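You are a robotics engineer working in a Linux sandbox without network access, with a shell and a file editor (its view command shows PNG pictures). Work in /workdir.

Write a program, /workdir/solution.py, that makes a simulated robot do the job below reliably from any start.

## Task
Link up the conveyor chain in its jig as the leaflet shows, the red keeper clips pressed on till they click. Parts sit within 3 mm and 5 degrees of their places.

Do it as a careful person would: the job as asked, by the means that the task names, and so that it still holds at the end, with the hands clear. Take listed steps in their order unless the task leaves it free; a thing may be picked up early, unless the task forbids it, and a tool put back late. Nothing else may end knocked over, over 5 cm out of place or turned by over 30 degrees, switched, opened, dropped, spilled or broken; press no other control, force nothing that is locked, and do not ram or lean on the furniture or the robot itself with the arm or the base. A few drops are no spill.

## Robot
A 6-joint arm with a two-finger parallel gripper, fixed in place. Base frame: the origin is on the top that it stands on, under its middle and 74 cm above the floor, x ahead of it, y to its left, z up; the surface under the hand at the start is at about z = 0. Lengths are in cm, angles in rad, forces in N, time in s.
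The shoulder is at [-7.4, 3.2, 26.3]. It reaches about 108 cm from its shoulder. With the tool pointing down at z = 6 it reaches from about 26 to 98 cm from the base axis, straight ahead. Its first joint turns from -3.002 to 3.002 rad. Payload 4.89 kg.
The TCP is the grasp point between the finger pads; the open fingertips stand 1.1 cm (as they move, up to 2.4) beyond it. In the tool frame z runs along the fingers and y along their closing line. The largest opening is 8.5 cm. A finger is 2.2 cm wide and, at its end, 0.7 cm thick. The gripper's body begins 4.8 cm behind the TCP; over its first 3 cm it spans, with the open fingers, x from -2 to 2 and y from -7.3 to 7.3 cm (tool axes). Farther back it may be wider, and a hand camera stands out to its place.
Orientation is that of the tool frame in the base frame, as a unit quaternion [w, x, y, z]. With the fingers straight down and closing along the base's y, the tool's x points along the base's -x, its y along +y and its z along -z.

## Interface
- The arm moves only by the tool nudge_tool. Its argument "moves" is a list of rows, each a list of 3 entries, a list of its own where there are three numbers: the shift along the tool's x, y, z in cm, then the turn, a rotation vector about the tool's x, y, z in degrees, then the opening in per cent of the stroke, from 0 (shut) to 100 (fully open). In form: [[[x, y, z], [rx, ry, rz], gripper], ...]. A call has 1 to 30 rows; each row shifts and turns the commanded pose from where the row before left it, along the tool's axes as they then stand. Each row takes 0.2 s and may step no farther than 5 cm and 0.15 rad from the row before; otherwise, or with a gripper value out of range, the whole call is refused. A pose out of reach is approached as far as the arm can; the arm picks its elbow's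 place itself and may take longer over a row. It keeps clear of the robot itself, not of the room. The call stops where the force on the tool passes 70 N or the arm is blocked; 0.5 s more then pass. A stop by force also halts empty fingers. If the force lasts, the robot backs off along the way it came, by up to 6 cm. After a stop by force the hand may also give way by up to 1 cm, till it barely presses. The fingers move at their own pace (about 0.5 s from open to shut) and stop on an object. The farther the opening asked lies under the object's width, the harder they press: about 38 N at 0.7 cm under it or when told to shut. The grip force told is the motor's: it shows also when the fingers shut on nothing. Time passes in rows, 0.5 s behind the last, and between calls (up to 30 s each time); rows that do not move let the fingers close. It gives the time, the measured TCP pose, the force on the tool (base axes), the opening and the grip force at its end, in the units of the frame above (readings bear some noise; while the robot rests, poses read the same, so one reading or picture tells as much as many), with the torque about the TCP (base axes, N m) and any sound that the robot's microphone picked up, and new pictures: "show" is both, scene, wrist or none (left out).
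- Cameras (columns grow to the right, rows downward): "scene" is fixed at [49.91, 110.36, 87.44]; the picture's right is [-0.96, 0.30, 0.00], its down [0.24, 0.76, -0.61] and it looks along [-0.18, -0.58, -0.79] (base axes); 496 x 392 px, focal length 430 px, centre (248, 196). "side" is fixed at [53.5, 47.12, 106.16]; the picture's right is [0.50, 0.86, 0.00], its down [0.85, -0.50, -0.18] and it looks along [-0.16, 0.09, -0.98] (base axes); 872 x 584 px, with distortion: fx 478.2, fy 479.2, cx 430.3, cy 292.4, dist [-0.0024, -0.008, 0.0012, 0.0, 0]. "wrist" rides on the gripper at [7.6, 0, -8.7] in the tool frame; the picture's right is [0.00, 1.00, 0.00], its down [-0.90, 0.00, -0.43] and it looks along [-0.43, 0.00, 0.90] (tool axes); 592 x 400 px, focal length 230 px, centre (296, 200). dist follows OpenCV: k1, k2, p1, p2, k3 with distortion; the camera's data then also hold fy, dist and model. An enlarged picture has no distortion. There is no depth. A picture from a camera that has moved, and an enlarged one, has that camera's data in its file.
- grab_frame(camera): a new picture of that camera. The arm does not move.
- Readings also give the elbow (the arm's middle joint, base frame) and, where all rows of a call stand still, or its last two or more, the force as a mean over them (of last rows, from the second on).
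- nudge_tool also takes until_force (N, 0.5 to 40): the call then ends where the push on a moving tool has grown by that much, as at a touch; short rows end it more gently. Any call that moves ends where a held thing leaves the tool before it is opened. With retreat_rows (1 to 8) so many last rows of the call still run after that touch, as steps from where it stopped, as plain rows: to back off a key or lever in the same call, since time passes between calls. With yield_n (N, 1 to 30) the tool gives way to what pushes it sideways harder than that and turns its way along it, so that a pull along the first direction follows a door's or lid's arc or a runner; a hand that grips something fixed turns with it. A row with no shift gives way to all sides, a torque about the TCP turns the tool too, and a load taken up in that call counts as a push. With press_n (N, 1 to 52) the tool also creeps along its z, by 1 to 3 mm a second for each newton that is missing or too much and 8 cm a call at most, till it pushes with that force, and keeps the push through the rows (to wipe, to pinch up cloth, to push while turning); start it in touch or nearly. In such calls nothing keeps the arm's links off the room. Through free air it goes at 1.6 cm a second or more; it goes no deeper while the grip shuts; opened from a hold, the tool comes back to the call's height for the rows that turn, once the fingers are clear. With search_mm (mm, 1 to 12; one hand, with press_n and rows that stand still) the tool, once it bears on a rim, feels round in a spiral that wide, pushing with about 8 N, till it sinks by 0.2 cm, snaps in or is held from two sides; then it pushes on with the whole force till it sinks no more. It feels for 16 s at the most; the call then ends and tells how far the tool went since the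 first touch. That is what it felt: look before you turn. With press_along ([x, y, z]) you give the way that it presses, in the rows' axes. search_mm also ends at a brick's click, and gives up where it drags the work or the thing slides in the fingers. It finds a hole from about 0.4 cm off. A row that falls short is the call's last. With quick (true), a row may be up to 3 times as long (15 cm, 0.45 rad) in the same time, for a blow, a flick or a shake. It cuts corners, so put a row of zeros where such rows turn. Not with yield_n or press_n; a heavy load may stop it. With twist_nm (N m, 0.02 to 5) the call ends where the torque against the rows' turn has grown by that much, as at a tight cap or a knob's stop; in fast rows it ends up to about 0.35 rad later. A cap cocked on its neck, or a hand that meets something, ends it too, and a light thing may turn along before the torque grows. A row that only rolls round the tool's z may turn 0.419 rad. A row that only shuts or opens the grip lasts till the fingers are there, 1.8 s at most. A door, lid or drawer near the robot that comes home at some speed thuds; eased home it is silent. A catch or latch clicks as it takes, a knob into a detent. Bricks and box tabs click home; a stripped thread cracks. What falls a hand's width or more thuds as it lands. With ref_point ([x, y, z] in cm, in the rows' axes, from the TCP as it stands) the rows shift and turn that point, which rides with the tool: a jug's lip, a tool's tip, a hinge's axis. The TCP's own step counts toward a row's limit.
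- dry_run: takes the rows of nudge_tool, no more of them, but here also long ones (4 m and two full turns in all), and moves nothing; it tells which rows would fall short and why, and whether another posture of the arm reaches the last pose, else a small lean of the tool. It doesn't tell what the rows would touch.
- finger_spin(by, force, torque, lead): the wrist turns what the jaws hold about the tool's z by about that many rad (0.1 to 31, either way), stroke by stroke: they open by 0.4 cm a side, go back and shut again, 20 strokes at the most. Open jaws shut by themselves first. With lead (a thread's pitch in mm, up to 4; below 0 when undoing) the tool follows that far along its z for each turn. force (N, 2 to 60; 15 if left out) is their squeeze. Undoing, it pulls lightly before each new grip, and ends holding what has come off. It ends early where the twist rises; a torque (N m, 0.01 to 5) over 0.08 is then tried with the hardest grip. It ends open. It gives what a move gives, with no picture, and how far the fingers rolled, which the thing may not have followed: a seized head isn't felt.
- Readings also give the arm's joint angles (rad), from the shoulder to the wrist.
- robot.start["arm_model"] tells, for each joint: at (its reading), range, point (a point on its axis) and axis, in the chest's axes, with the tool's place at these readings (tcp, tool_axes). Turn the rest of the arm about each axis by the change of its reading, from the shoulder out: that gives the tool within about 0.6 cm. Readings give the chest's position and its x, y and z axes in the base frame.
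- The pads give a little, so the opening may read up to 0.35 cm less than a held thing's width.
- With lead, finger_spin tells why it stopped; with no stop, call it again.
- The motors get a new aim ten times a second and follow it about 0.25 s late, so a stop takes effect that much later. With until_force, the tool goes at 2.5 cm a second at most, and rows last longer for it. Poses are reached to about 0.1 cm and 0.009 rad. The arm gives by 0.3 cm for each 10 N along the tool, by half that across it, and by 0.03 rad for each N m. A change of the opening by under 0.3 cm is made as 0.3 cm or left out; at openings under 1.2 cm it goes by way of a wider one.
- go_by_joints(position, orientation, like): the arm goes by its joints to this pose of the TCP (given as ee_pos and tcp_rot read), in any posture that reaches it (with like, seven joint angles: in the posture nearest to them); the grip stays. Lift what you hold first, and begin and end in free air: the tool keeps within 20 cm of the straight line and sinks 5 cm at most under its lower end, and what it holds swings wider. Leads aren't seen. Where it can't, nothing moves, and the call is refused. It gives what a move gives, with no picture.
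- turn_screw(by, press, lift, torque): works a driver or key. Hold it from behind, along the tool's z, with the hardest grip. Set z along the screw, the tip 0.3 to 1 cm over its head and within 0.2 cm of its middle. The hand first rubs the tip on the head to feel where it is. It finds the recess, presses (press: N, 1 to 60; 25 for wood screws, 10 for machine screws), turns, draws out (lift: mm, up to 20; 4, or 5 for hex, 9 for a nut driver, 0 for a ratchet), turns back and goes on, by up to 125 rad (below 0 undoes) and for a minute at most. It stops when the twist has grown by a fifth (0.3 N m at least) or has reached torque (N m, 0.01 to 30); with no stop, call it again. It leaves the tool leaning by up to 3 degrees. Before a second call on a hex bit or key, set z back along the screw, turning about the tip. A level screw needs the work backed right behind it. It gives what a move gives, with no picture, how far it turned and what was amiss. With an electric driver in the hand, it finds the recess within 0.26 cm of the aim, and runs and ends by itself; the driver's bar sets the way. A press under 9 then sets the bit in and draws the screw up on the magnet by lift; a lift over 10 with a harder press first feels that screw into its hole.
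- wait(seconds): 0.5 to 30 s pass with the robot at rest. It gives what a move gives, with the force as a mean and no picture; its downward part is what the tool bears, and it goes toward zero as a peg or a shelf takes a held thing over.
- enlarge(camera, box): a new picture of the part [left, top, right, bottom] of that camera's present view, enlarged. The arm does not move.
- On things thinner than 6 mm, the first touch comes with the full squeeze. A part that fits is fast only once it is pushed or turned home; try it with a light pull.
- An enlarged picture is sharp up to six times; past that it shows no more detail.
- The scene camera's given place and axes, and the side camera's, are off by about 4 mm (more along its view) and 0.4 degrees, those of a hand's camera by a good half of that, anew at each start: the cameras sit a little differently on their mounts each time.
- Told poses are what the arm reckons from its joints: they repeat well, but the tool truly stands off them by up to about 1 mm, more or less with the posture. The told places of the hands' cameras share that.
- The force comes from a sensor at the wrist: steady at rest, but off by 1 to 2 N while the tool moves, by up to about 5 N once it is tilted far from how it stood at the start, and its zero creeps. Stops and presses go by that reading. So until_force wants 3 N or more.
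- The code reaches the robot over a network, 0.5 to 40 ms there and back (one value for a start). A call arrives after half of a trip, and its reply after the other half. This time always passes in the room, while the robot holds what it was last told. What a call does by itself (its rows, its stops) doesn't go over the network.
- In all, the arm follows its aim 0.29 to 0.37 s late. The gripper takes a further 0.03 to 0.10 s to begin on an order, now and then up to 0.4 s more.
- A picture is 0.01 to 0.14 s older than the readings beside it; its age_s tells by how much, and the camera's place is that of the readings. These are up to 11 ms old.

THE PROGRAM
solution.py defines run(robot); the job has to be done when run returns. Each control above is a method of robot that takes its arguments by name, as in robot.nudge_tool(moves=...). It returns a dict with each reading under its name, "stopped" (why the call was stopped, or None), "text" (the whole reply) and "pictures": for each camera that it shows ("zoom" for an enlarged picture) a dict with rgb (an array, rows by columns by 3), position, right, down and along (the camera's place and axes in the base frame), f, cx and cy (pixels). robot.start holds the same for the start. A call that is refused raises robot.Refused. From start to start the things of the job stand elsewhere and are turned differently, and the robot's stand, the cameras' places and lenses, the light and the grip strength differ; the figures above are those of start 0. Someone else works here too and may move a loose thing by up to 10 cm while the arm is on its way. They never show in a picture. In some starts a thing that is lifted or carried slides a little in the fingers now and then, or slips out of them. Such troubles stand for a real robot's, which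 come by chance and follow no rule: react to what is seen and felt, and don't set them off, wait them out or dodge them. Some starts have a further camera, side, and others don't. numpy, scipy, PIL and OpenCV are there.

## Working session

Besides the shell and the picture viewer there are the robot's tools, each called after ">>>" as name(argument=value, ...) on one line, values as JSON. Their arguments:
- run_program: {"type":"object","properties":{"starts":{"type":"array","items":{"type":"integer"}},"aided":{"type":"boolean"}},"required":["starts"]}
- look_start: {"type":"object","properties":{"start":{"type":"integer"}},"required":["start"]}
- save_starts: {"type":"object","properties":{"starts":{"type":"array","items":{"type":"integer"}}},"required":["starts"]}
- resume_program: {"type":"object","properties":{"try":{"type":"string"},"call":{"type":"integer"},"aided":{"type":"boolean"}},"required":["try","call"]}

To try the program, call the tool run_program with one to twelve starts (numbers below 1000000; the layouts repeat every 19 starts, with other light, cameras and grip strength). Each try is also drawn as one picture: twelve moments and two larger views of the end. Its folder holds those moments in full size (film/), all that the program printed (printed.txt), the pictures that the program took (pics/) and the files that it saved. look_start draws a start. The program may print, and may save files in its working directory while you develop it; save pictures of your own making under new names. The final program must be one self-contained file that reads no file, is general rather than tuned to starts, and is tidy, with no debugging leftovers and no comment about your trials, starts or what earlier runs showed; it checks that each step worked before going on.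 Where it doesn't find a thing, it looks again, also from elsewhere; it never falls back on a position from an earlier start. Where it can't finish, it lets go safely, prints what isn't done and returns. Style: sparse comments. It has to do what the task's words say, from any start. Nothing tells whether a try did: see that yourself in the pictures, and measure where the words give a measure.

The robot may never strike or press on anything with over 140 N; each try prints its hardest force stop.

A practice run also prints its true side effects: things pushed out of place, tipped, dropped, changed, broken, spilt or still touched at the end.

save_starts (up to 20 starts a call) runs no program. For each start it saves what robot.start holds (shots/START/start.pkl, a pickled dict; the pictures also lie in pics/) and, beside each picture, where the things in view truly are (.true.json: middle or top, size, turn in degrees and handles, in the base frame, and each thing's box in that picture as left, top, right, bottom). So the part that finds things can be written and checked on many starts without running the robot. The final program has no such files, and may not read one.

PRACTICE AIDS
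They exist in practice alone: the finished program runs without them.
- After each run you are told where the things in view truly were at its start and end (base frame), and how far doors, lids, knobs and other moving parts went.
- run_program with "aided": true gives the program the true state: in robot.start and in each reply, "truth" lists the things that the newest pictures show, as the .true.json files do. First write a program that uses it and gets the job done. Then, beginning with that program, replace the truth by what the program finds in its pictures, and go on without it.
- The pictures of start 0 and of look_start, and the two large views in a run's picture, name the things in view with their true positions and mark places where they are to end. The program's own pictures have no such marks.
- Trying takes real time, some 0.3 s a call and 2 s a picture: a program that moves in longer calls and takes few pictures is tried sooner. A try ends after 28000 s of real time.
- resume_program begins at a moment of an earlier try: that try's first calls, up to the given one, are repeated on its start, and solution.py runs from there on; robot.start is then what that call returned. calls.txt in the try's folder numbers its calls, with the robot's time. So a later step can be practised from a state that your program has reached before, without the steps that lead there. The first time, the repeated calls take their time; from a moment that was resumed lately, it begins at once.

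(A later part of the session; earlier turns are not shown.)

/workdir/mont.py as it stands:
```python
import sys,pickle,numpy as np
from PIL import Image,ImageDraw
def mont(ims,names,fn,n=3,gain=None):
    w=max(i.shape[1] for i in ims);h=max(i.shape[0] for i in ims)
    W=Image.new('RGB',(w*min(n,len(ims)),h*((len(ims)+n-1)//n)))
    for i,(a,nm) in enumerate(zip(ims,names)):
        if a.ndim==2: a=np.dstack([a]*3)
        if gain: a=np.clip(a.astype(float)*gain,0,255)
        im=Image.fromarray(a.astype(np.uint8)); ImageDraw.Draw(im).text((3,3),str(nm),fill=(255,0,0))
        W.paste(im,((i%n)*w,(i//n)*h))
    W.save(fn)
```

```bash
cd /workdir; cat src/f_arm.py src/g_bench.py src/z_debug.py
```

```text
# ---------------------------------------------------------------- the arm
# The hand's frame is the tool's turned upright: z from the fingertips toward the wrist,
# y along the closing line, the camera on its -x side.

FLIP = np.diag([-1.0, 1.0, -1.0, 1.0])
STROKE = 8.55


def tip_depth(width):
    """How far the fingertips stand beyond the TCP."""
    return np.interp(width, [0, 1.3, 2.3, 3.43, 4.73, 6.0, 6.8, 7.72, 8.52],
                     [2.39, 2.44, 2.43, 2.34, 2.17, 1.91, 1.7, 1.39, 1.11])


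def hand_hulls(width):
    """The corners of the hand's convex pieces."""
    y, z = width / 2, -tip_depth(width)
    hulls = []
    for side in -1, 1:
        for profile, half in (
                ([(y, z), (y + 0.66, z), (y, z + 3.8), (y + 0.66, z + 3.8)], 1.1),
                ([(y + 0.6, z + 0.6), (y + 1.35, z + 0.6), (y + 0.6, z + 3.8), (y + 1.4, z + 3.8)], 0.8),
                ([(y, z + 3.8), (y + 1.4, z + 3.3), (y + 3.1, z + 4), (y + 3.2, z + 5),
                  (7, 7.5), (6.8, 10), (0.7, 8)], 1.9)):
            hulls.append([(x, side * a, b) for a, b in profile for x in (-half, half)])
    for xs, half, zs in (((-2, 2), 3.8, (4.8, 8)), ((-3.8, 3.8), 3.8, (7, 19)),
                         ((3.8, 5.5), 1.8, (8.5, 14.5)), ((-10, -6.2), 1.5, (7.8, 12))):
        hulls.append([(x, side * half, b) for x in xs for side in (-1, 1) for b in zs])
    return [np.array(h, float) for h in hulls]


def hand_solids(width):
    """What may stand in the hand camera's view."""
    return [hull_solid(corners) for corners in hand_hulls(width)[:-1]]


@lru_cache(200)
def hand_points(width, spacing):
    """Points on the hand: this far apart on the fingers, three times as far on its body."""
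    points = []
    for corners in hand_hulls(width):
        step = spacing * (1 if corners[:, 2].min() < 1 else 3)
        lines = np.vstack([np.linspace(a, b, int(norm(b - a) / step) + 2)
                           for i, a in enumerate(corners) for b in corners[:i]])
        points += [corners, lines[np.unique(np.round(lines / step), axis=0, return_index=True)[1]]]
    return np.vstack(points)


def line(A, B, step=3.5):
    """Poses after A up to B, close enough together for one row each."""
    twist, shift = rotvec_of(B @ inv(A)), B[:3, 3] - A[:3, 3]
    n = max(1, int(np.ceil(max(norm(shift) / step, norm(twist) / 0.13))))
    return [stepped(A, np.r_[shift, twist] * i / n) for i in range(1, n + 1)]


def leaning(x, y, z, yaw, pitch=0.0):
    return pose(x, y, z, yaw) @ turned([0, pitch, 0])


class Stuck(Exception):
    """Something went wrong that another attempt may mend."""


class Arm:
    def __init__(self, robot):
        self.robot = robot
        self.now = robot.start
        self.axis = np.array(robot.start["arm_model"]["point"][0]) + robot.start["chest position"]
        self.aim = self.hand
        self.opening = self.width
        self.heard = ""
        self.trail = [self.aim]
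        self.correction = np.eye(4)
        self.mount = inv(self.hand) @ Picture(robot.start["pictures"]["wrist"]).told
        self.lens = Picture(robot.start["pictures"]["wrist"])

    @property
    def hand(self):
        w, x, y, z = self.now["tcp_rot"]
        return turned(Rotation.from_quat([x, y, z, w]).as_rotvec(), self.now["ee_pos"]) @ FLIP

    @property
    def width(self):
        return self.now["width"]

    def bearing(self, point):
        return np.arctan2(point[1] - self.axis[1], point[0] - self.axis[0])

    def posture(self, H):
        """For hand poses: the margin of reach, the last joint's angle, points in the wrist and in the elbow."""
        up = H[..., :3, 2]
        wrist = H[..., :3, 3] + 24.2 * up
        d = wrist - self.axis
        first = np.arctan2(d[..., 1], d[..., 0]) - np.arcsin(13.35 / np.maximum(norm(d[..., :2]), 13.4))
        left = np.stack([-np.sin(first), np.cos(first), 0 * first], -1)
        ahead = np.cross(left, up)
        ahead /= norm(ahead)[..., None]
        bend = wrist - 10 * ahead
        reach = bend - 13.35 * left - self.axis
        span = norm(reach)[..., None]
        along = np.minimum((42.5 ** 2 - 39.2 ** 2 + span ** 2) / (2 * span), 42.5)
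        elbow = self.axis + (along * reach + np.sqrt(42.5 ** 2 - along ** 2) * np.cross(reach, left)) / span
        x = H[..., :3, 0]
        roll = -np.arctan2((x * np.cross(up, ahead)).sum(-1), (x * ahead).sum(-1))
        margin = np.minimum(np.minimum(span - 17, 80.6 - span)[..., 0], norm(d[..., :2]) - 22)
        return (margin, roll, np.stack([wrist - 4 * up, wrist, bend, bend - 7 * left, bend - 12 * left], -2),
                np.stack([(elbow + self.axis + reach) / 2, elbow - left, elbow + 17 * left], -2))

    def swing(self, stations):
        """Poses through the stations, going round the base and never past the last joint's stop."""
        values = []
        for H in stations:
            d = H[:3, 3] - self.axis
            angles = Rotation.from_matrix(H[:3, :3]).as_euler("ZYX")
            bearing = self.bearing(H[:3, 3])
            near = bearing - 0.3 - self.posture(H)[1]
            values.append(np.r_[norm(d[:2]), bearing, H[2, 3], near + wrap(angles[0] - near), angles[1:]])
        poses = []
        for a, b in zip(values, values[1:]):
            d = abs(b - a)
            length = norm(d[:3] * (1, max(a[0], b[0]), 1))
            n = int(np.ceil(max(length / 3.5, d[3:].sum() / 0.135, 1)))
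            for r, bearing, z, *angles in np.linspace(a, b, n + 1)[np.r_[1:n + 1, n]]:
                place = self.axis[0] + r * np.cos(bearing), self.axis[1] + r * np.sin(bearing), z
                poses.append(turned(Rotation.from_euler("ZYX", angles).as_rotvec(), place))
        return poses

    def rows(self, poses):
        rows, before = [], self.aim @ FLIP
        for H in poses:
            step = inv(before) @ H @ FLIP
            rows.append([step[:3, 3].tolist(), np.degrees(rotvec_of(step)).tolist(),
                         float(np.clip(100 * self.opening / STROKE, 0, 100))])
            before = H @ FLIP
        return rows

    def follow(self, poses, touching=False, **options):
        """Runs one row for each pose. Returns why it stopped early, or None."""
        for i in range(0, len(poses), 30):
            part = poses[i:i + 30]
            begin = self.aim
            self.now = self.robot.nudge_tool(moves=self.rows(part), **options)
            stopped = self.now["stopped"]
            self.heard += str(self.now.get("heard", ""))
            dbg_call(self, part, options)  #DBG
            reached = np.argmin([norm(H[:3, 3] - self.hand[:3, 3]) for H in part])
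            self.trail = (self.trail + list(part[:reached + 1]))[-4:]
            if stopped and "row's line" in stopped:
                path = np.array([begin] + list(part))
                fine = np.linspace(path[:-1], path[1:], 30).reshape(-1, 4, 4)
                self.aim = turned(rotvec_of(min(path, key=lambda H: norm(H[:3, 3] - self.hand[:3, 3]))),
                                  min(fine[:, :3, 3], key=lambda p: norm(p - self.hand[:3, 3])))
            elif stopped or "press_n" in options:
                self.aim = self.hand
            else:
                self.aim = part[-1].copy()
                if not touching:
                    self.settle()
            if stopped:
                return stopped
        return None

    def settle(self):
        """In free air the measured pose tells where the commanded one lies."""
        error = self.hand[:3, 3] - self.aim[:3, 3]
        twist = rotvec_of(self.hand @ inv(self.aim))
        self.aim = stepped(self.aim, np.r_[(1.0 if norm(error) > 0.1 else 0.7) * error,
                                           (1.0 if norm(twist) > 0.02 else 0.3) * twist])

    def run(self, poses):
        if stopped := self.follow(poses):
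            raise Stuck(stopped)

    def move(self, H, step=3.5):
        self.run(line(self.aim, H, step) + [H])

    def line_up(self, H, tolerance=0.035):
        """Comes down to a pose in free air in short steps, each of which mends the last one's error."""
        for dz in 0.3, 0.15, 0, 0.15, 0:
            self.move(raised(H, dz), 0.8)
            if dz < 0.2 and norm(self.hand[:2, 3] - H[:2, 3]) < tolerance:
                break

    def feel(self, H, force, step=0.15):
        """Moves toward H till the push grows by the force. Returns whether it did."""
        stopped = self.follow(line(self.aim, H, step), touching=True, until_force=force)
        if stopped and "as much as was asked" not in stopped:
            raise Stuck(stopped)
        return bool(stopped)

    def set_opening(self, width):
        self.opening = min(width, STROKE)
        return self.follow([self.aim] * 3, touching=True)

    def look(self, points=None, zoom=1.0):
        """A picture from the hand camera; with points, enlarged to just hold them."""
        size = self.lens.size
        corner, span = np.zeros(2), size.astype(float)
        if points is not None:
            uv = self.lens.pixels(apply(inv(self.hand @ self.mount @ self.correction), points))
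            low, high = np.clip(uv.min(0), 0, size), np.clip(uv.max(0), 0, size)
            span = size * np.clip(((high - low) / size).max() / zoom, 1 / 6, 1)
            corner = np.clip((low + high - span) / 2, 0, size - span)
        reply = self.robot.enlarge(camera="wrist", box=np.r_[corner, corner + span].tolist())
        return Picture(reply["pictures"]["zoom"], self.correction, moved(hand_solids(self.width), self.hand))


# ---------------------------------------------------------------- what stands where

class Bench:
    def __init__(self, jig, leaflet):
        self.jig, self.leaflet = jig, leaflet
        self.loose, self.done = [], []

    def seat(self, step):
        return self.jig @ pose(step.pitches * PITCH, 0, step.seat)

    @property
    def fitted(self):
        return [Part(step.kind, self.seat(step)) for step in self.done]

    def backdrop(self):
        return moved([LEAFLET_SOLID], self.leaflet) + moved([WALL], self.jig)

    def fixtures(self):
        return self.backdrop() + STAND_SOLIDS

    def clutter(self, near, without=None):
        """The solids of the top, the jig, the rack and the parts around a point."""
        solids = moved([np.array([[0, 0, 1.0, 0]])] + JIG.solids + RACK.solids, self.jig)
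        for part in self.loose + self.fitted:
            if norm(part.centre - near) < 18 and not (without and norm(part.centre - without.centre) < 0.3):
                solids += part.solids
        return solids

    def assembly(self, near):
        """The jig with the parts fitted around a point, as one shape in the jig's frame."""
        shape = Shape()
        shape.add(JIG, np.eye(4))
        for part in self.fitted:
            if norm(part.centre[:2] - near[:2]) < 12:
                shape.add(part.kind.shape, inv(self.jig) @ part.T)
        return shape

    def parts_in(self, picture, reach):
        """The loose parts that a picture shows."""
        covers = {"red": [], "yellow": [], "grey": moved(JIG.solids + [prism(RACK_OUTLINE, 0, 1.2)], self.jig)
                  + [faces - (0, 0, 0, 1.0) for faces in self.fixtures()]}
        found = []
        for colour, points in patches(picture, self.jig, covers, reach):
            kinds = [kind for kind in KINDS if kind.colour in (("steel", "black") if colour == "grey" else (colour,))]
            while len(points) > 55:
                place = np.r_[points.mean(0)[:2], self.jig[2, 3]]
                radius = max(1.5, norm(points[:, :2] - place[:2]).max() - 2.5)
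                part, _ = identify(picture, kinds, pose(*place), radius)
                covered = part and hidden(points, picture.eye, part.solids, -0.6)
                if not part or covered.sum() < 40:
                    break
                found.append(part)
                points = points[~covered]
        for x in RACK_SLOTS:
            slot = self.jig @ pose(x, 13, 1.2)
            if picture.inside(picture.project(slot[:3, 3]), 10) and norm(slot[:2, 3] - picture.eye[:2]) < reach:
                found += self.plate_on_rails(picture, slot)
        return found

    def plate_on_rails(self, picture, slot):
        """A plate lies level on its two rails, or tipped over one of them if its middle is beyond it."""
        part, weight = identify(picture, PLATES, slot, 2.5)
        off = apply(inv(slot), part.centre)[0] if part else 0.0
        if part and abs(off) < 0.7:
            return [part]
        fits = [(part, weight * (abs(off) < RAIL_EDGE + 0.1))]
        for side in [np.sign(off)] if part else [-1, 1]:
            edge = slot @ turned([0, side * np.radians(13.5), 0], (side * RAIL_EDGE, 0, 0))
            part, weight = identify(picture, PLATES, edge, 2.0)
            if part and side * apply(inv(edge), part.centre)[0] > -0.25:
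                fits.append((part, weight))
        return [part for part, _ in [max(fits, key=lambda fit: fit[1] * bool(fit[0]))] if part]

    def missing(self, kind):
        return (sum(step.kind is kind for step in STEPS)
                > sum(part.kind is kind for part in self.loose + self.fitted))

    def update(self, picture, reach):
        """Takes in what a picture shows. Returns the parts seen in it."""
        strays = [part for part in self.loose if part.stray]
        picture = picture.behind(self.fixtures() + [s for part in self.fitted + strays for s in part.solids])
        found = [part for part in self.parts_in(picture, reach) if gaps(part.centre, self.fixtures()) > 0.3]
        self.loose = [part for part in self.loose if part.stray or not wrong_colour(picture, part)]
        for part in found:
            if not any(old.stray and norm(old.centre[:2] - part.centre[:2]) < 2.2
                       or old.detail > 1.2 * part.detail and norm(old.centre[:2] - part.centre[:2]) < 1.5
                       for old in self.loose):
                self.loose = [old for old in self.loose if norm(old.centre[:2] - part.centre[:2]) > 2.2] + [part]
        return found

    def forget(self, part):
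        self.loose = [old for old in self.loose if old.kind is not part.kind or norm(old.centre - part.centre) > 1.5]

    def recheck(self, pictures):
        """Corrects the loose parts that the pictures show well, and forgets those that have gone."""
        for part in self.loose:
            shape, others = part.kind.shape, self.clutter(part.centre, part)[1:]
            views = [p.behind(others) for p in pictures if share_in_view(p, shape, part.T) > 0.8]
            if views:
                self.forget(part)
                T = refine(views, shape, part.T, [0.5, 0.5, 0, 0, 0, 0.1], 0.3)
                if joint_support(views, shape, T)[0] > 0.42 and not part.stray:
                    self.loose.append(Part(part.kind, T, part.detail))
                else: dbg("  forgot", part.kind.name, part.centre, joint_support(views, shape, T))  #DBG

    def search(self, pictures, place):
        """Finds the missing parts that lie around a place, in whatever attitude."""
        pictures = [picture.behind(self.fixtures()) for picture in pictures]
        self.recheck(pictures)
        while kinds := list(filter(self.missing, KINDS)):
            things = [(JIG, self.jig), (RACK, self.jig)] + [(p.kind.shape, p.T) for p in self.loose + self.fitted]
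            fits = [(kind, *find_stray([unexplained(p, things, kind.colour, place) for p in pictures],
                                       kind, place, self.clutter(place))) for kind in kinds]
            kind, weight, T = max(fits, key=lambda fit: fit[1])
            dbg("  search", [(k.name, round(w, 1)) for k, w, _ in fits], *([] if T is None else [apply(T, kind.shape.middle), "jig", apply(inv(self.jig) @ T, kind.shape.middle), "tilt", np.degrees(tilt_of(T))]))  #DBG
            if weight < 4.5:
                return
            if tilt_of(T) < 0.08 and abs(T[2, 3] - self.jig[2, 3]) < 0.3:
                self.loose.append(Part(kind, pose(*T[:2, 3], self.jig[2, 3], yaw_of(T))))
            else:
                self.loose.append(Part(kind, T, stray=True))

    def way_free(self, part):
        """The shortest level shift after which a part can be lifted straight out."""
        points, clutter = apply(part.T, part.kind.shape.points[::3]), self.clutter(part.centre, part)
        least = min(gaps(points, clutter).min(), 0) - 0.1
        for shift in sorted(disc(3.5, 0.5), key=norm) if part.stray else []:
            path = np.vstack([np.linspace(0.1 * UP, 0.1 * UP + shift, 7), shift + np.outer(np.arange(1, 14), 0.3 * UP)])
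            if all(gaps(points + d, clutter).min() > least for d in path):
                return shift
        return np.zeros(3)

    def uncovered(self):
        """The steps done whose parts nothing holds down yet."""
        return [step for step in self.done if step.kind is not CLIP and not any(
            abs(other.pitches - step.pitches) <= 1 and other.seat > step.seat for other in self.done)]

    def seated(self, picture, step):
        """Whether the picture shows the step's part in its seat."""
        shape, seat = step.kind.shape, self.seat(step)
        others = [s for part in self.fitted if norm(part.T[:3, 3] - seat[:3, 3]) > 0.1 for s in part.solids]
        picture = picture.behind(others + moved(JIG.solids, self.jig) * (step.seat >= JIG_TOP))
        T = refine([picture], shape, seat, [0.3, 0.3, 0.3, 0.05, 0.05, 0.05], 0.2)
        off = inv(seat) @ T
        dbg("  seated?", step.kind.name, off[:3, 3], np.degrees(rotvec_of(off)), support(picture, shape, T))  #DBG
        return support(picture, shape, T)[0] > 0.45 and norm(off[:3, 3]) < 0.28 and norm(rotvec_of(off)) < 0.07


import pickle as _pickle, time as _time
np.set_printoptions(precision=3, suppress=True, linewidth=200)
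_n = [0, 0]
_t0 = _time.time()
_log = open("log.txt", "w")


def dbg(*a):
    print(f"[{_n[1]:3d}|{_time.time() - _t0:4.0f}]", *[round(float(x), 3) if isinstance(x, (float, np.floating)) else x for x in a], flush=True, file=_log)


def dbg_call(arm, part, options):
    _n[1] += 1
    now = arm.now
    sound = {k: v for k, v in now.items() if "sound" in k or "heard" in k}
    if now["stopped"] or any(sound.values()) or options:
        dbg("   call", len(part), options, "t", now["time"], "hand", arm.hand[:3, 3], "F", np.array(now["wrist_force"]), "w", now["width"], (now["stopped"] or "")[:(200 if "70 N" in (now["stopped"] or "") else 60)], sound)


def dbg_picture(job, picture, name, **more):
    _n[0] += 1
    b = job.bench
    data = dict(rgb=picture.rgb.astype(np.uint8), told=picture.told, T=picture.T, f=picture.f, centre=picture.centre,
                blockers=picture.blockers, hand=job.arm.hand, width=job.arm.width, jig=b.jig, leaflet=b.leaflet,
                loose=[(KINDS.index(p.kind), p.T) for p in b.loose], fitted=[(KINDS.index(p.kind), p.T) for p in b.fitted],
                held=job.held and (KINDS.index(job.held.kind), job.held.T), **more)
    _pickle.dump(data, open(f"p{_n[0]:03d}_{name}.pkl", "wb"))
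    dbg("   picture", _n[0], name)
```

```bash
cd /workdir; sed -n 1,330p src/h_job.py
```

```text
# ---------------------------------------------------------------- ways to hold a part

LEANS = np.radians([0, -12, 12, -20, 20, -28, 28, -35, 35, -42, 42])
MOST_LEAN = 0.8
# G is the part's pose in the hand. A direct grasp is one in which the part can be fitted.
Grasp = namedtuple("Grasp", "part G width cost direct opening slide", defaults=(0.0, None))


def way_out(H):
    """The steepest way up that runs between the pads."""
    way = UP - H[2, 1] * H[:3, 1]
    return way / norm(way)


def backed(H, distance):
    return pose(*distance * way_out(H)) @ H


def grips_on(part):
    """The usual grips for a part that lies about flat: the fingertips' pose on it, the width and the cost."""
    for grip in part.kind.grips if tilt_of(part.T) < 0.5 else []:
        for yaw, lean in product((grip.yaw, grip.yaw + np.pi), LEANS):
            tips = leaning(grip.x, grip.y, grip.height + 1.1 * abs(np.sin(lean)), yaw, lean)
            yield tips, grip.width, grip.cost + 3 * abs(lean)


def pinches_on(part):
    """The same for any attitude: the fingers close across one of the part's pieces, or across them all."""
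    shape = part.kind.shape
    pieces = np.array(shape.boxes)
    groups = [(group[:, 0].min(0), group[:, 1].max(0)) for group in (pieces, pieces[-len(shape.rounds):])]
    for low, high in np.unique(np.round([*pieces, *groups], 2), axis=0):
        for turn, width in zip(([0, 0, np.pi / 2], [0, 0, 0], [np.pi / 2, 0, 0]), high - low):
            for side, lean in product((0, np.pi), np.radians(np.arange(0, 360, 15))):
                middle = turned(turn, (low + high) / 2) @ leaning(0, 0, 0, side, lean)
                slant = tilt_of(part.T @ middle)
                if slant > MOST_LEAN or width > STROKE - 0.5:
                    continue
                askew = min(tilt_of(T) for T in equals(part.kind, inv(middle)))
                for x, depth in product((0, -0.7, 0.7, -1.5, 1.5, -2.4, 2.4), (1.2, 0.8, 0.45, 0.15, -0.2, -0.7, -1.4, -2.2)):
                    tips = middle @ pose(x, 0, -depth)
                    off = norm(apply(tips, (0, 0, 1)) - shape.middle)
                    yield tips, width, 1 + slant + 3 * max(askew - 0.7, 0) + 0.4 * off


def bites(shape, G, width):
    """Whether both pads bear on the part, opposite each other."""
    x, z = (v.ravel() for v in np.meshgrid(np.arange(-0.8, 0.9, 0.2), np.arange(0.28, 3, 0.2) - tip_depth(width)))
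    inside = [gaps(apply(inv(G), np.c_[x, np.full(len(x), side * (width / 2 - 0.08)), z]), shape.solids) < 0
              for side in (-1, 1)]
    return np.all(inside, 0).sum() >= 3


def set_down(kind, G, opening):
    """The hand's pose that sets a part down at the origin, as near to flat as it can lean, and the part's."""
    G = min(equals(kind, G), key=tilt_of)
    axis = rotvec_of(turning(G[:3, 2], UP)) / max(tilt_of(G), 1e-6)
    for lean in np.linspace(min(tilt_of(G), 0.95), 0, 12):
        R = turned(lean * axis)
        foot = apply(R @ G, kind.shape.corners)[:, 2].min()
        tips = min(apply(R, np.vstack(hand_hulls(width)))[:, 2].min() for width in (opening, max(opening - 1.4, 0)))
        if tips > foot - 1.0:
            break
    H = pose(*-apply(R @ G, kind.shape.middle)[:2], -min(foot, tips - 0.1)) @ R
    return H, H @ G


# ---------------------------------------------------------------- the job

TRAVEL_HEIGHT = 6.5


class Fitter:
    def __init__(self, robot):
        self.robot = robot
        self.arm = Arm(robot)
        self.bench = None
        self.held = None
        self.held_width = 0.0
        self.last_place = None
        self.failed = []

    # ---- getting about

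    def outline(self, width=None):
        """Points on the hand and on what it holds, in the hand's frame."""
        points = hand_points(round(width or self.arm.opening, 1), 1.2)
        if self.held:
            points = np.vstack([points, apply(self.held.T, self.held.kind.shape.corners[::4])])
        return points

    def clearance(self, poses, points):
        """How far the arm keeps from the leaflet, the wall and the stand at each pose; below 0 out of reach."""
        poses = np.array(poses)
        margin, roll, wrist, elbow = self.arm.posture(poses)
        fixtures = self.bench.fixtures()
        clear = np.min([20 * margin, 200 * (2.95 - abs(roll)), gaps(wrist, fixtures).min(1) - 6.5,
                        gaps(elbow, self.bench.backdrop()).min(1) - 8], 0)
        for i in np.flatnonzero(clear > -1):
            clear[i] = min(clear[i], gaps(apply(poses[i], points), fixtures).min())
        return clear

    def allowed(self, poses, points, room=1.0):
        return self.clearance(poses, points) > room

    def route(self, A, B):
        points = self.outline()
        floor = min([TRAVEL_HEIGHT] + [apply(H, points)[:, 2].min() for H in (A, B)]) - 0.7
        detours = [[]] + [[raised(A, dz), raised(B, dz)] for dz in (3, 10)]
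        for y, z in (-3, 16), (-15, 16), (-15, 35):
            hub = apply(self.bench.jig, (0, y, z))
            turns = [self.upright_at(hub, H) for H in (A, B)]
            detours += [turns[:1], turns[1:], turns, [raised(A, 10)] + turns + [raised(B, 10)]]
        for room in 2.0, 0.7, min(self.clearance([A], points)[0] - 0.3, 0.0):
            for detour in detours:
                poses = self.arm.swing([A] + detour + [B])
                if (self.allowed(poses, points, room).all()
                        and min(apply(H, points)[:, 2].min() for H in poses) > floor):
                    return poses
        return None

    def upright_at(self, place, like):
        """An upright pose at the place with the last joint as it stands in another pose."""
        H = pose(*place)
        return pose(*place, self.arm.posture(H)[1] - np.clip(self.arm.posture(like)[1], -2.8, 2.8))

    def travel(self, H):
        poses = self.route(self.arm.aim, H)
        if poses is None:
            raise Stuck("no clear way")
        self.arm.run(poses)

    def camera_over(self, place, height, yaw, pitch=0.0):
        """The hand's pose that puts the camera this high over a place, with the place in plain view."""
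        H = leaning(0, 0, 0, yaw, pitch)
        ray = H[:3, :3] @ (0.2, 0, -1)
        H[:3, 3] = place + ray * height / ray[2] - (H @ self.arm.mount)[:3, 3]
        return H

    def go_to_any(self, poses):
        """Travels to the first of the poses that can be reached. Returns whether there was one."""
        for H in poses:
            if self.allowed([H], self.outline(), 2.0)[0] and self.route(self.arm.aim, H):
                self.travel(H)
                return True
        return False

    def view_from(self, place, height, yaws, pitches=(0,)):
        return self.go_to_any(self.camera_over(place, height, yaw, pitch) for pitch in pitches for yaw in yaws)

    # ---- learning the bench

    def find_jig(self):
        arm = self.arm
        pictures = [Picture(p) for p in self.robot.start["pictures"].values()]
        for roll in 0.0, -2.0, 2.0, None:
            for guess in guess_jig(pictures):
                jig = best_fit(pictures, JIG, guess, 2.5, 0.08, 0.5)
                if max(evidence(picture, JIG, jig) for picture in pictures) > 8:
                    self.bench = Bench(jig, best_fit(pictures, LEAFLET, jig @ pose(2, 22), 12, 0.2, 0.7))
                    return
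            if roll is not None:
                H = pose(*arm.aim[:3, 3] + 2 * UP)
                arm.run(arm.swing([arm.aim, H @ pose(yaw=arm.posture(H)[1] - roll)]))
                pictures += [arm.look(), Picture(self.robot.grab_frame(camera="scene")["pictures"]["scene"])]
        raise Stuck("the jig is nowhere to be seen")

    def calibrate(self):
        bench, arm = self.bench, self.arm
        pictures = []
        for turn, x, pitch in (-2.6, 0, 0), (-1.7, -6, 0.35), (-0.9, 6, -0.3), (0.2, 0, 0.3), (1.3, 6, 0), (2.2, -6, -0.3):
            yaws = arm.bearing(bench.jig[:3, 3]) + turn + np.array([0, 0.3, -0.3])
            if self.view_from(apply(bench.jig, (x, 1.5, JIG_TOP)), 22, yaws, (pitch, pitch / 2, 0)):
                pictures.append(arm.look(apply(bench.jig, JIG.corners)))
                dbg_picture(self, pictures[-1], "cal")  #DBG
        if len(pictures) < 2:
            raise Stuck("the hand can't get a view of the jig")
        jig = best_fit(pictures, JIG, bench.jig, 2.5, 0.06, 0.3)
        jig = refine(pictures, JIG, jig, [1, 1, 0.1, 0, 0, 0.05], 0.35, [0.25] * 3 + [0.005] * 3)
        if joint_support(pictures, JIG, jig)[0] < 0.4:
            raise Stuck("the hand's pictures don't agree on the jig")
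        bench.jig = jig
        arm.correction = inv(pictures[0].told) @ pictures[0].T
        self.last_place = bench.jig[:3, 3]
        dbg("calibrated", bench.jig[:3, 3], np.degrees(yaw_of(bench.jig)), arm.correction[:3, 3], np.degrees(rotvec_of(arm.correction)), [round(support(p, JIG, bench.jig)[0], 2) for p in pictures])  #DBG

    def explore(self, near, spread, height):
        """Takes in and yields pictures that between them cover the top, first of all near a place."""
        arm, bench = self.arm, self.bench
        fixtures, fingers = bench.fixtures(), hand_solids(arm.width)
        cells = apply(bench.jig, [(x, y, 0) for x in range(-48, 52, 3) for y in range(-42, 34, 3)])
        reach = norm(cells[:, :2] - arm.axis[:2])
        cells = cells[(reach > 12) & (reach < 104) & (gaps(cells, fixtures) > 0)]
        views = np.array([self.camera_over(place, height, yaw) for place in [near, *cells[::11]]
                          for yaw in np.radians(np.arange(0, 360, 60))])
        views = views[self.allowed(views, self.outline(), 2.0)]

        def covered(H):
            camera = H @ arm.mount
            eye = camera[:3, 3]
            return (arm.lens.inside(arm.lens.pixels(apply(inv(camera), cells)), 1000 / height)
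                    & (norm(cells[:, :2] - eye[:2]) < 0.95 * height) & ~hidden(cells, eye, fixtures)
                    & ~hidden(cells, eye, moved(fingers, H), -30 / height))

        covers = np.array([covered(H) for H in views])
        worth = np.exp(-norm(cells - near) / spread)
        while (useful := covers @ np.sign(worth) > 1).any():
            way = norm(views[:, :3, 3] - arm.aim[:3, 3])
            i = np.argmax(useful * (covers @ worth) / (200 + way))
            if self.go_to_any([views[i]]):
                worth[covers[i]] = 0
                picture = arm.look()
                dbg_picture(self, picture, "survey")  #DBG
                bench.update(picture, 1.1 * height)
                yield picture
            covers[i] = False

    def survey(self):
        for _ in islice(self.explore(apply(self.bench.jig, (3, -4, 0)), 30, 38), 10):
            if not any(map(self.bench.missing, KINDS)):
                break
        dbg("survey", len(self.bench.loose), [(p.kind.name, p.centre[:2].round(1).tolist()) for p in self.bench.loose])  #DBG

    def search(self, place):
        """Looks for the missing parts around a place, in slanting pictures from three sides."""
        pictures = []
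        place = np.r_[place[:2], self.bench.jig[2, 3] + 2]
        around = place + np.c_[hull_of([(0, 0, 13)], 12), np.zeros(12)]
        for turn in -2.1, 0, 2.1:
            yaws = self.arm.bearing(place) + turn + np.array([0, 0.35, -0.35, 0.7, -0.7])
            if self.view_from(place, 22, yaws, (-0.25, -0.1, 0.1, 0.5)):
                pictures.append(self.arm.look(around))
                dbg_picture(self, pictures[-1], "close", place=place)  #DBG
        if len(pictures) > 1:
            self.bench.search(pictures, place)

    def hunt(self, kind):
        """Looks for a part of the kind: where it was lost, then all over the top, then closely all round."""
        bench, lost = self.bench, self.last_place
        self.search(lost)
        if bench.missing(kind):
            for part in bench.loose:
                part.detail = 0.0
            for _ in self.explore(lost, 10, 26):
                if not bench.missing(kind):
                    return
        places = apply(bench.jig, [(x, y, 0) for x in range(-28, 43, 14) for y in (-24, -11, 2, 14)])
        for place in sorted(places, key=lambda p: norm(p - lost))[:10]:
            if bench.missing(kind):
                self.search(place)

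    # ---- picking up

    def seats(self, step, G):
        """The part's poses in its seat that the hand can bring it to, with the part at G in the hand."""
        seat = self.bench.seat(step)
        seats = [seat, seat @ pose(yaw=np.pi)] if step.kind.symmetric else [seat]
        points = hand_points(6.0, 1.2)
        seats = [T for T in seats if self.allowed([T @ inv(G), raised(T, 6) @ inv(G)], points).all()]
        return sorted(seats, key=lambda T: abs(self.arm.posture(T @ inv(G))[1]))

    def grasps(self, part, step):
        """The grasps on a part, cheapest first, whether or not there is room for them."""
        options, roll = [], self.arm.posture(self.arm.aim)[1]
        for tips, width, cost in chain(grips_on(part), pinches_on(part) if part.stray else []):
            G = inv(tips @ pose(z=tip_depth(width)))
            H = part.T @ inv(G)
            direct = not part.stray and cost < 1 and tilt_of(G) < 0.01 and bool(self.seats(step, G))
            cost += 0.05 * abs(self.arm.posture(H)[1] - roll) + 2 * (not direct)
            cost += sum(1.5 for F in self.failed if norm(F[:3, 3] - H[:3, 3]) < 1.2 and F[:3, 1] @ H[:3, 1] > 0.9)
            options.append(Grasp(part, G, width, cost, direct))
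        return sorted(options, key=lambda option: option.cost)

    def best_grasp(self, part, step):
        """The cheapest grasp with room for the fingers, or None."""
        clutter, slide = self.bench.clutter(part.centre, part), self.bench.way_free(part)
        best = None
        for option in self.grasps(part, step):
            if best and best.cost < option.cost:
                break
            H, width = part.T @ inv(option.G), option.width
            if (part.stray and not bites(part.kind.shape, option.G, width) and tilt_of(option.G) > 0.01
                    or gaps(apply(H, hand_points(round(width + 0.2, 1), 0.35)), part.solids).min() < -0.02
                    or not self.allowed([H, self.above(option)], hand_points(round(width + 1, 1), 1.2), 0.5).all()):
                continue
            for spare, cost in [(0.7, 0)] if part.kind in PLATES and width > 1 else [(1.6, 0), (1.0, 0.2), (0.6, 0.6)]:
                opening = np.clip(width + spare, 1.25, STROKE)
                points = apply(H, hand_points(round(opening, 1), 0.35))
                points = points[points[:, 2] < part.centre[2] + 6]
                out = way_out(H)
                gap = min(gaps(points, part.solids).min() + 0.1,
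                          *(gaps(points + d, clutter).min() for d in (0.25 * out, 1.75 * out, 0.25 * out + slide)))
                cost += option.cost + 20 * max(0.28 - gap, 0)
                if gap > 0.05 and not (best and best.cost <= cost):
                    best = option._replace(cost=cost, opening=opening, slide=slide)
        return best

    def choose(self, step):
        """The grasp to make next: strays are cleared first, from the top down."""
        for part in sorted((part for part in self.bench.loose if part.stray), key=lambda part: -part.centre[2]):
            if grasp := self.best_grasp(part, step):
                return grasp
        grasps = [self.best_grasp(part, step) for part in self.bench.loose if part.kind is step.kind and not part.stray]
        seat = self.bench.seat(step)[:3, 3]
        return min(filter(None, grasps), key=lambda g: g.cost + 0.01 * norm(g.part.centre - seat), default=None)

    def above(self, grasp):
        H = grasp.part.T @ inv(grasp.G)
        return backed(H, (max(TRAVEL_HEIGHT - grasp.part.foot, 4.0) + grasp.part.stray) / way_out(H)[2])

    def approach(self, step):
        """Brings the open hand over a part. Returns the grasp as seen afresh from there."""
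        arm, bench = self.arm, self.bench
        for _ in range(4):
            grasp = self.choose(step)
            if not grasp:
                for part in bench.loose:
                    if part.kind is step.kind:
                        bench.forget(part)
                        self.last_place = part.centre
                raise Stuck("none found that can be picked up")
            self.last_place = grasp.part.centre
            arm.opening = grasp.opening
            self.travel(self.above(grasp))
            if grasp.part.stray:
                return grasp
            picture = arm.look()
            dbg_picture(self, picture, "pick")  #DBG
```

```bash
cd /workdir; sed -n 330,620p src/h_job.py; cat exp3.py; cat show.sh; cat dev.py
```

```text
            dbg_picture(self, picture, "pick")  #DBG
            bench.forget(grasp.part)
            seen = [part for part in bench.update(picture, 16) if part.kind is step.kind
                    and norm(part.centre - grasp.part.centre) < 1.5]
            if not seen: dbg("NOT WHERE IT WAS", step.kind.name, grasp.part.centre)  #DBG
            if not seen and bench.missing(step.kind):
                raise Stuck("it is no longer where it was")
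            grasp = seen and self.best_grasp(seen[0], step)
            if grasp and norm(rotvec_of(self.above(grasp) @ inv(arm.aim))) < 0.3:
                return grasp
        raise Stuck("no steady look at it")

    def pick(self, grasp):
        arm, part = self.arm, grasp.part
        dbg("pick", part.kind.name, "STRAY" * part.stray, part.centre, np.degrees(yaw_of(part.T)), "w", grasp.width, "cost", grasp.cost, "open", grasp.opening, "direct", grasp.direct, "lean", np.degrees(tilt_of(part.T @ inv(grasp.G))), "askew", np.degrees(tilt_of(grasp.G)), "slide", grasp.slide)  #DBG
        H = part.T @ inv(grasp.G)
        self.bench.forget(part)
        self.failed.append(H)
        arm.opening = grasp.opening
        arm.move(self.above(grasp))
        if not arm.feel(backed(H, 0.6), 5, 0.3):
            arm.settle()
            # A thin plate is only caught with the fingertips resting on what it lies on.
            arm.feel(backed(H, -0.25 if part.kind in PLATES else 0), 3.5, 0.1)
        if arm.hand[2, 3] > H[2, 3] + 0.25:
            raise Stuck("the fingers met something on the way down")
        arm.set_opening(max(grasp.width - 1.0, 0))
        dbg("  gripped", arm.width, arm.now["grasp_force"], "off", (inv(H) @ arm.hand)[:3, 3], arm.now["wrist_force"])  #DBG
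        if not max(grasp.width - 0.4, 0.15) < arm.width < grasp.width + (0.6 if part.stray else 0.25):
            arm.set_opening(grasp.opening)
            raise Stuck("the grip missed")
        self.held, self.held_width = Part(part.kind, grasp.G), arm.width
        if part.stray:
            free = pose(*grasp.slide + 0.1 * UP) @ arm.aim
            if arm.feel(free, 10, 0.3) or arm.feel(raised(free, 3.5), 10, 0.3):
                self.let_go()
                raise Stuck("it is caught")
        self.failed.pop()
        arm.move(pose(*grasp.slide) @ self.above(grasp), 1.5)
        self.check_hold()

    def holding(self):
        return self.held and self.arm.width > max(self.held_width - 0.4, 0.15)

    def check_hold(self):
        if not self.holding():
            raise Stuck("the held thing left the fingers")

    def rise(self):
        H = self.arm.aim
        lowest = apply(H, self.outline())[:, 2].min()
        self.arm.move(backed(H, max(TRAVEL_HEIGHT - lowest, 0.5) / way_out(H)[2]), 1.5)

    def let_go(self, spare=0.9):
        self.last_place = apply(self.arm.hand, self.held.centre)
        self.arm.set_opening(self.held_width + spare)
        self.held = None
        self.rise()

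    def look_at_held(self, also=()):
        """Measures how the part lies in the hand. Returns the picture, which holds these points too."""
        arm, kind = self.arm, self.held.kind
        self.check_hold()
        corners = apply(arm.hand @ self.held.T, kind.shape.corners)
        picture = arm.look(np.vstack([corners - 1, corners + 1, *also]))
        dbg_picture(self, picture, "sight")  #DBG
        G, share = locate_held(picture.within(arm.hand), kind.shape, self.held.T)
        dbg("  SLID" if norm(G[:3, 3] - self.held.T[:3, 3]) > 0.25 or norm(rotvec_of(G @ inv(self.held.T))) > 0.03 else "  in hand", G[:3, 3] - self.held.T[:3, 3], np.degrees(rotvec_of(G @ inv(self.held.T))), "share", share)  #DBG
        self.held = Part(kind, G)
        return picture.behind(moved(self.held.solids, arm.hand))

    def free_spots(self):
        """Places on the top within easy reach, the roomiest and nearest first."""
        arm, bench = self.arm, self.bench
        spots = [apply(bench.jig, (x, y, 0)) for x in range(-30, 31, 3) for y in range(-27, -11, 3)]

        def cost(spot):
            room = min([14] + [norm(part.centre[:2] - spot[:2]) for part in bench.loose])
            return 0.1 * norm(spot - arm.aim[:3, 3]) - room + 0.1 * norm(spot - bench.jig[:3, 3])

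        return sorted((spot for spot in spots if 42 < norm(spot[:2] - arm.axis[:2]) < 78), key=cost)

    def park(self):
        """Sets the held part down on a free spot, as flat as can be, where it can be taken to be fitted."""
        arm, bench, kind = self.arm, self.bench, self.held.kind
        step = next(step for step in STEPS if step.kind is kind and step not in bench.done)
        self.look_at_held()
        opening = min(self.held_width + 1.4, STROKE)
        down, T = set_down(kind, self.held.T, opening)
        for spot, turn in product(self.free_spots()[:20], (0, 0.8, -0.8, 1.6, -1.6, 2.4, -2.4, np.pi)):
            yaw = yaw_of(arm.aim @ inv(down)) + arm.bearing(spot) - arm.bearing(arm.aim[:3, 3]) + turn
            H = pose(*spot, yaw) @ down
            over = backed(H, TRAVEL_HEIGHT / way_out(H)[2])
            part = Part(kind, pose(*spot, yaw + yaw_of(T)) @ pose(*-kind.shape.middle[:2]))
            if not (self.allowed([H, over], self.outline()).all()
                    and gaps(apply(H, hand_points(round(opening, 1), 1.2)), bench.clutter(spot)[1:]).min() > 1
                    and self.route(arm.aim, over) and getattr(self.best_grasp(part, step), "direct", False)):
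                continue
            self.travel(over)
            self.check_hold()
            arm.move(backed(H, 3))
            arm.feel(backed(H, -0.4 if T[2, 3] < 0.05 else 0), 4, 0.25)
            dbg("  parked", spot, "dz", arm.hand[2, 3] - H[2, 3], "lean", np.degrees(tilt_of(H)), "tilt", np.degrees(tilt_of(T)), "drop", Part(kind, T).foot)  #DBG
            if tilt_of(T) < 0.2 and Part(kind, T).foot < 0.5:
                bench.loose.append(part)
            return self.let_go(1.4)
        raise Stuck("no free spot")

    # ---- fitting

    def sight(self, seat):
        """Measures the held part and the work around its seat in one picture. Returns the hand's pose at the seat."""
        bench = self.bench
        around = apply(seat, np.c_[box(-7, 7, -3.5, 4.5), np.full(4, JIG_TOP - seat[2, 3])])
        picture = self.look_at_held([around]).within(bench.jig)
        assembly = bench.assembly(seat[:3, 3])
        error = refine([picture], assembly, np.eye(4), [0.1, 0.1, 0, 0, 0, 0], 0.1)
        dbg("  jig error", error[:3, 3], "share", support(picture, assembly, error)[0])  #DBG
        return bench.jig @ error @ inv(bench.jig) @ seat @ inv(self.held.T)

    def insert(self, H, rise, slack):
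        """Lowers the hand to H, feeling round where the part bears too early. Returns whether it got there."""
        arm = self.arm
        arm.line_up(raised(H, rise + 0.3))
        dbg("  lined up", (inv(H) @ arm.hand)[:3, 3])  #DBG
        for _ in range(2):
            arm.feel(raised(arm.aim, H[2, 3] - arm.aim[2, 3] - 0.35), 5)
            dbg("  down", (inv(H) @ arm.hand)[:3, 3], arm.now["wrist_force"])  #DBG
            if arm.hand[2, 3] - H[2, 3] > slack:
                arm.follow([arm.aim] * 3, press_n=8, search_mm=3)
                dbg("  search", (inv(H) @ arm.hand)[:3, 3], arm.now["wrist_force"])  #DBG
            self.check_hold()
            if arm.hand[2, 3] - H[2, 3] < slack:
                return True
        return False

    def fit(self, step):
        arm = self.arm
        seats = self.seats(step, self.held.T)
        if not seats:
            raise Stuck("the seat is out of reach in this grip")
        seat, rise = seats[0], step.entry - step.seat
        self.travel(raised(seat, TRAVEL_HEIGHT - step.seat) @ inv(self.held.T))
        for _ in range(4):
            arm.move(raised(seat, rise + 1.2) @ inv(self.held.T), 1.0)
            if self.insert(self.sight(seat), rise, 0.4 if step.kind is CLIP else 0.25):
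                break
            dbg("  RETRY")  #DBG
            arm.move(raised(arm.aim, 0.5), 0.5)
        else:
            raise Stuck("it won't go in")
        if step.kind is CLIP and not self.clicked():
            arm.feel(raised(arm.aim, -1.5), 28, 0.1)
        self.let_go()
        if not self.confirm(step):
            raise Stuck("it is not in its seat")

    def clicked(self):
        return "snap" in self.arm.heard

    def press_clip(self, step):
        """Presses on the middle of a clip with the fingers shut."""
        arm, seat = self.arm, self.bench.seat(step)
        dbg("  PRESS")  #DBG
        arm.set_opening(0)
        over = raised(seat, CLIP.face[1] + tip_depth(0) + 2)
        if self.go_to_any(over @ pose(yaw=turn) for turn in (0, np.pi, np.pi / 2, -np.pi / 2)):
            arm.feel(raised(arm.aim, -3.6), 35, 0.1)
            self.rise()

    def confirm(self, step):
        """Notes the step as done if its part is in its seat. Returns whether it is."""
        seated = self.shows_seated(step)
        if step.kind is CLIP and not (seated and self.clicked()):
            self.press_clip(step)
            seated = self.shows_seated(step) or self.clicked()
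        if seated:
            self.bench.forget(Part(step.kind, self.bench.seat(step)))
            self.bench.done.append(step)
            if step.kind is CLIP: dbg("  heard", self.arm.heard or "NOTHING")  #DBG
            self.arm.heard = ""
        return seated

    def shows_seated(self, step):
        seat = self.bench.seat(step)
        corners = apply(seat, step.kind.shape.corners)
        picture = self.arm.look(corners, 0.7)
        dbg_picture(self, picture, "check", pitches=step.pitches)  #DBG
        if self.bench.seated(picture, step):
            return True
        for turn in 0, np.pi:
            yaws = yaw_of(seat) + turn + np.array([1.2, 1.9, 0.6, 2.5])
            if self.view_from(corners.mean(0), 19, yaws):
                picture = self.arm.look(corners, 0.7)
                dbg_picture(self, picture, "check", pitches=step.pitches)  #DBG
                if self.bench.seated(picture, step):
                    return True
        return False

    def review(self, place):
        """After a fall, looks whether the parts fitted around there still sit right."""
        for step in self.bench.uncovered():
            seat = self.bench.seat(step)[:3, 3]
            if norm(seat[:2] - place[:2]) < 9 and not self.shows_seated(step):
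                dbg("  UNSEATED", step.kind.name, step.pitches)  #DBG
                self.bench.done.remove(step)
                self.last_place = seat

    # ---- the whole job

    def advance(self, step):
        """Does one thing toward the step: fits its part, lays one ready, or clears a stray away."""
        bench = self.bench
        if bench.missing(step.kind):
            self.hunt(step.kind)
        if any(part.kind is step.kind and apart(part.kind, part.T, bench.seat(step)) < 0.7
               for part in bench.loose) and self.confirm(step):
            return
        grasp = self.approach(step)
        self.pick(grasp)
        if grasp.direct:
            return self.fit(step)
        self.park()
        if grasp.part.stray:
            self.review(grasp.part.centre)

    def recover(self):
        """Gets the hand up and empty."""
        if self.held and not self.holding():
            # The fall lies a few rows back.
            self.last_place = apply(self.arm.trail[0], self.held.centre)
            self.held = None
        self.rise()
        if self.held:
            self.park()

    def work(self):
        self.find_jig()
        self.arm.set_opening(0)
        self.calibrate()
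        self.survey()
        attempts, troubled = Counter(), False
        while left := [step for step in STEPS if step not in self.bench.done]:
            step = left[0]
            attempts[STEPS.index(step)] += 1
            if attempts[STEPS.index(step)] > 16:
                raise Stuck("too many attempts")
            try:
                if troubled:
                    self.recover()
                troubled = False
                dbg("=====", step.kind.name, step.pitches)  #DBG
                self.advance(step)
            except Stuck as trouble:
                print(f"{step.kind.name}: {trouble}"[:80])
                dbg("TROUBLE", step.kind.name, trouble, "hand", self.arm.hand[:3, 3], "jig", apply(inv(self.bench.jig), self.arm.hand[:3, 3]))  #DBG
                troubled = True

    def withdraw(self):
        """Leaves the hand empty and clear of the work."""
        arm = self.arm
        try:
            self.recover()
        except Stuck:
            if self.held:
                arm.feel(raised(arm.aim, -apply(arm.aim, self.outline())[:, 2].min()), 4, 0.25)
                self.let_go()
        if self.bench:
            self.go_to_any(raised(arm.aim, dz) for dz in (8, 4))


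def run(robot):
    fitter = Fitter(robot)
    for stage in fitter.work, fitter.withdraw:
        try:
            stage()
        except (Stuck, robot.Refused) as trouble:
            print(f"Stopped: {trouble}")
    left = [step for step in STEPS if not fitter.bench or step not in fitter.bench.done]
    for step in left:
        print(f"Not done: the {step.kind.name} at {step.pitches} pitches from the jig's middle")
    if not left:
        print("The chain is linked up and its three clips are on.")
def _work(self):
    arm = self.arm
    self.find_jig(); arm.set_opening(0); self.calibrate(); self.survey()
    b = self.bench
    rng = np.random.default_rng()
    stage = int(rng.choice([0, 1, 2, 2, 3, 4, 6, 7, 9, 9, 10, 11, 12]))
    for step in STEPS[:stage]:
        dbg("=====", step.kind.name, step.pitches)
        self.carry_out(step)
    later = STEPS[stage:]
    chosen = [later[0]]
    for colours_ in ("steel",), ("black",), ("yellow",), ("red",), ("red",):
        c = [s for s in later if s.kind.colour in colours_ and s not in chosen and (s.kind.colour != later[0].kind.colour or s.kind is CLIP)]
        if c: chosen.append(c[0])
    chosen = chosen[:3]
    names = {'black roller link': 'roller link', 'yellow vee carrier': 'vee carrier', 'red keeper clip': 'keeper clip'}
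    for step, x in zip(chosen, rng.permutation([-11, 0, 11])):
        b.missing = lambda kind: False
        grasp = self.approach(step); self.pick(grasp)
        target = apply(b.jig, (x + rng.uniform(-2, 2), rng.choice([rng.uniform(-2, 5)] * 4 + [rng.uniform(9, 15)]), 0))
        for _ in range(50):
            T = pose(*target[:2], 6.8, rng.uniform(0, 6.28)) @ turned(np.r_[rng.normal(0, .15, 2), 0]) @ pose(*-step.kind.shape.middle[:2])
            H = T @ inv(self.held.T)
            if self.go_to_any([H]): break
        arm.set_opening(self.held_width + 1.5); self.held = None
        arm.follow([arm.aim] * 3)
        self.rise()
        update = b.update; b.update = lambda *a: None
        list(islice(self.explore(target, 10, 26), 1))
        b.update = update
        truth = self.robot.grab_frame(camera="scene")["truth"] + self.robot.grab_frame(camera="side")["truth"] if "side" in self.robot.start["pictures"] else []
        truth = truth + self.robot.grab_frame(camera="wrist")["truth"]
        known = [p.centre for p in b.fitted + b.loose]
        c = [t for t in truth if names.get(t["name"], t["name"]) == step.kind.name and min(norm(np.array(known) - t["centre"])) > 0.8]
        if not c: dbg("DROP no truth", step.kind.name); continue
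        t = min(c, key=lambda t: norm(np.array(t["centre"]) - target))
        self.close_views(np.r_[target[:2] + rng.normal(0, 1.5, 2), 2])
        dbg("DROP", step.kind.name, "stage", stage, "last picture", _n[0], "jig", apply(inv(b.jig), t["centre"]).round(1), {k: t[k] for k in ("centre", "yaw", "tilt", "foot_top_z")})
        _pickle.dump(dict(t, kind=KINDS.index(step.kind), last=_n[0], truth=truth), open(f"drop{_n[0]:03d}.pkl", "wb"))
Fitter.work = _work
#!/bin/bash
grep -v "picture\|^stopped in" $1/log.txt | sed 's/stopped in row \([0-9]*\): the force.*aske\?/STOP\1/; s/np.float64//g; s/\[\[1.0.*//; s/1.5707963267948966/90/; s/ {}$//' | cut -c1-${2:-190}
import glob,pickle,json,sys,time
for f in sorted(glob.glob('/workdir/src/[a-z]_*.py')): exec(compile(open(f).read(),f,'exec'))
from mont import mont
np.set_printoptions(precision=3,suppress=True,linewidth=200)
def draw(pic,items,gain=1.3,up=1):
    im=np.clip(pic.rgb*gain,0,255).astype(np.uint8).copy()
    if up>1: im=cv2.resize(im,None,fx=up,fy=up,interpolation=cv2.INTER_CUBIC)
    for sh,T,col in items:
        _,uv,n=pic.edges_of(sh,T)
        for u,v in (uv+.5)*up-.5: im[int(round(v)),int(round(u))]=col
    return im
def things(s):
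    th={}
    for f in glob.glob(f'/workdir/shots/{s}/pics/*.true.json'):
        for t in json.load(open(f))['things']: th[(t['name'],tuple(t['centre']))]=t
    return list(th.values())
def load(fn):
    d=pickle.load(open(fn,'rb'))
    T=d['told']
    p=Picture(dict(rgb=d['rgb'],right=T[:3,0],down=T[:3,1],along=T[:3,2],position=T[:3,3],f=d['f'][0],cx=d['centre'][0]+.5,cy=d['centre'][1]+.5),None,d['blockers'])
    p.T=d['T']
    b=Bench(d['jig'],d['leaflet'])
    b.loose=[Part(KINDS[k],T) for k,T in d['loose']]; b.done=[min((s for s in STEPS if s.kind is KINDS[k]),key=lambda s:norm(b.seat(s)[:3,3]-T[:3,3])) for k,T in d['fitted']]
    return p,b,d
NAMES={'black roller link':'roller link','yellow vee carrier':'vee carrier','red keeper clip':'keeper clip'}
def truth(s):
    return [(NAMES.get(t['name'],t['name']),np.array(t['centre']),np.radians(t['yaw'])) for t in things(s%19) if t['name']!='leaflet']
```

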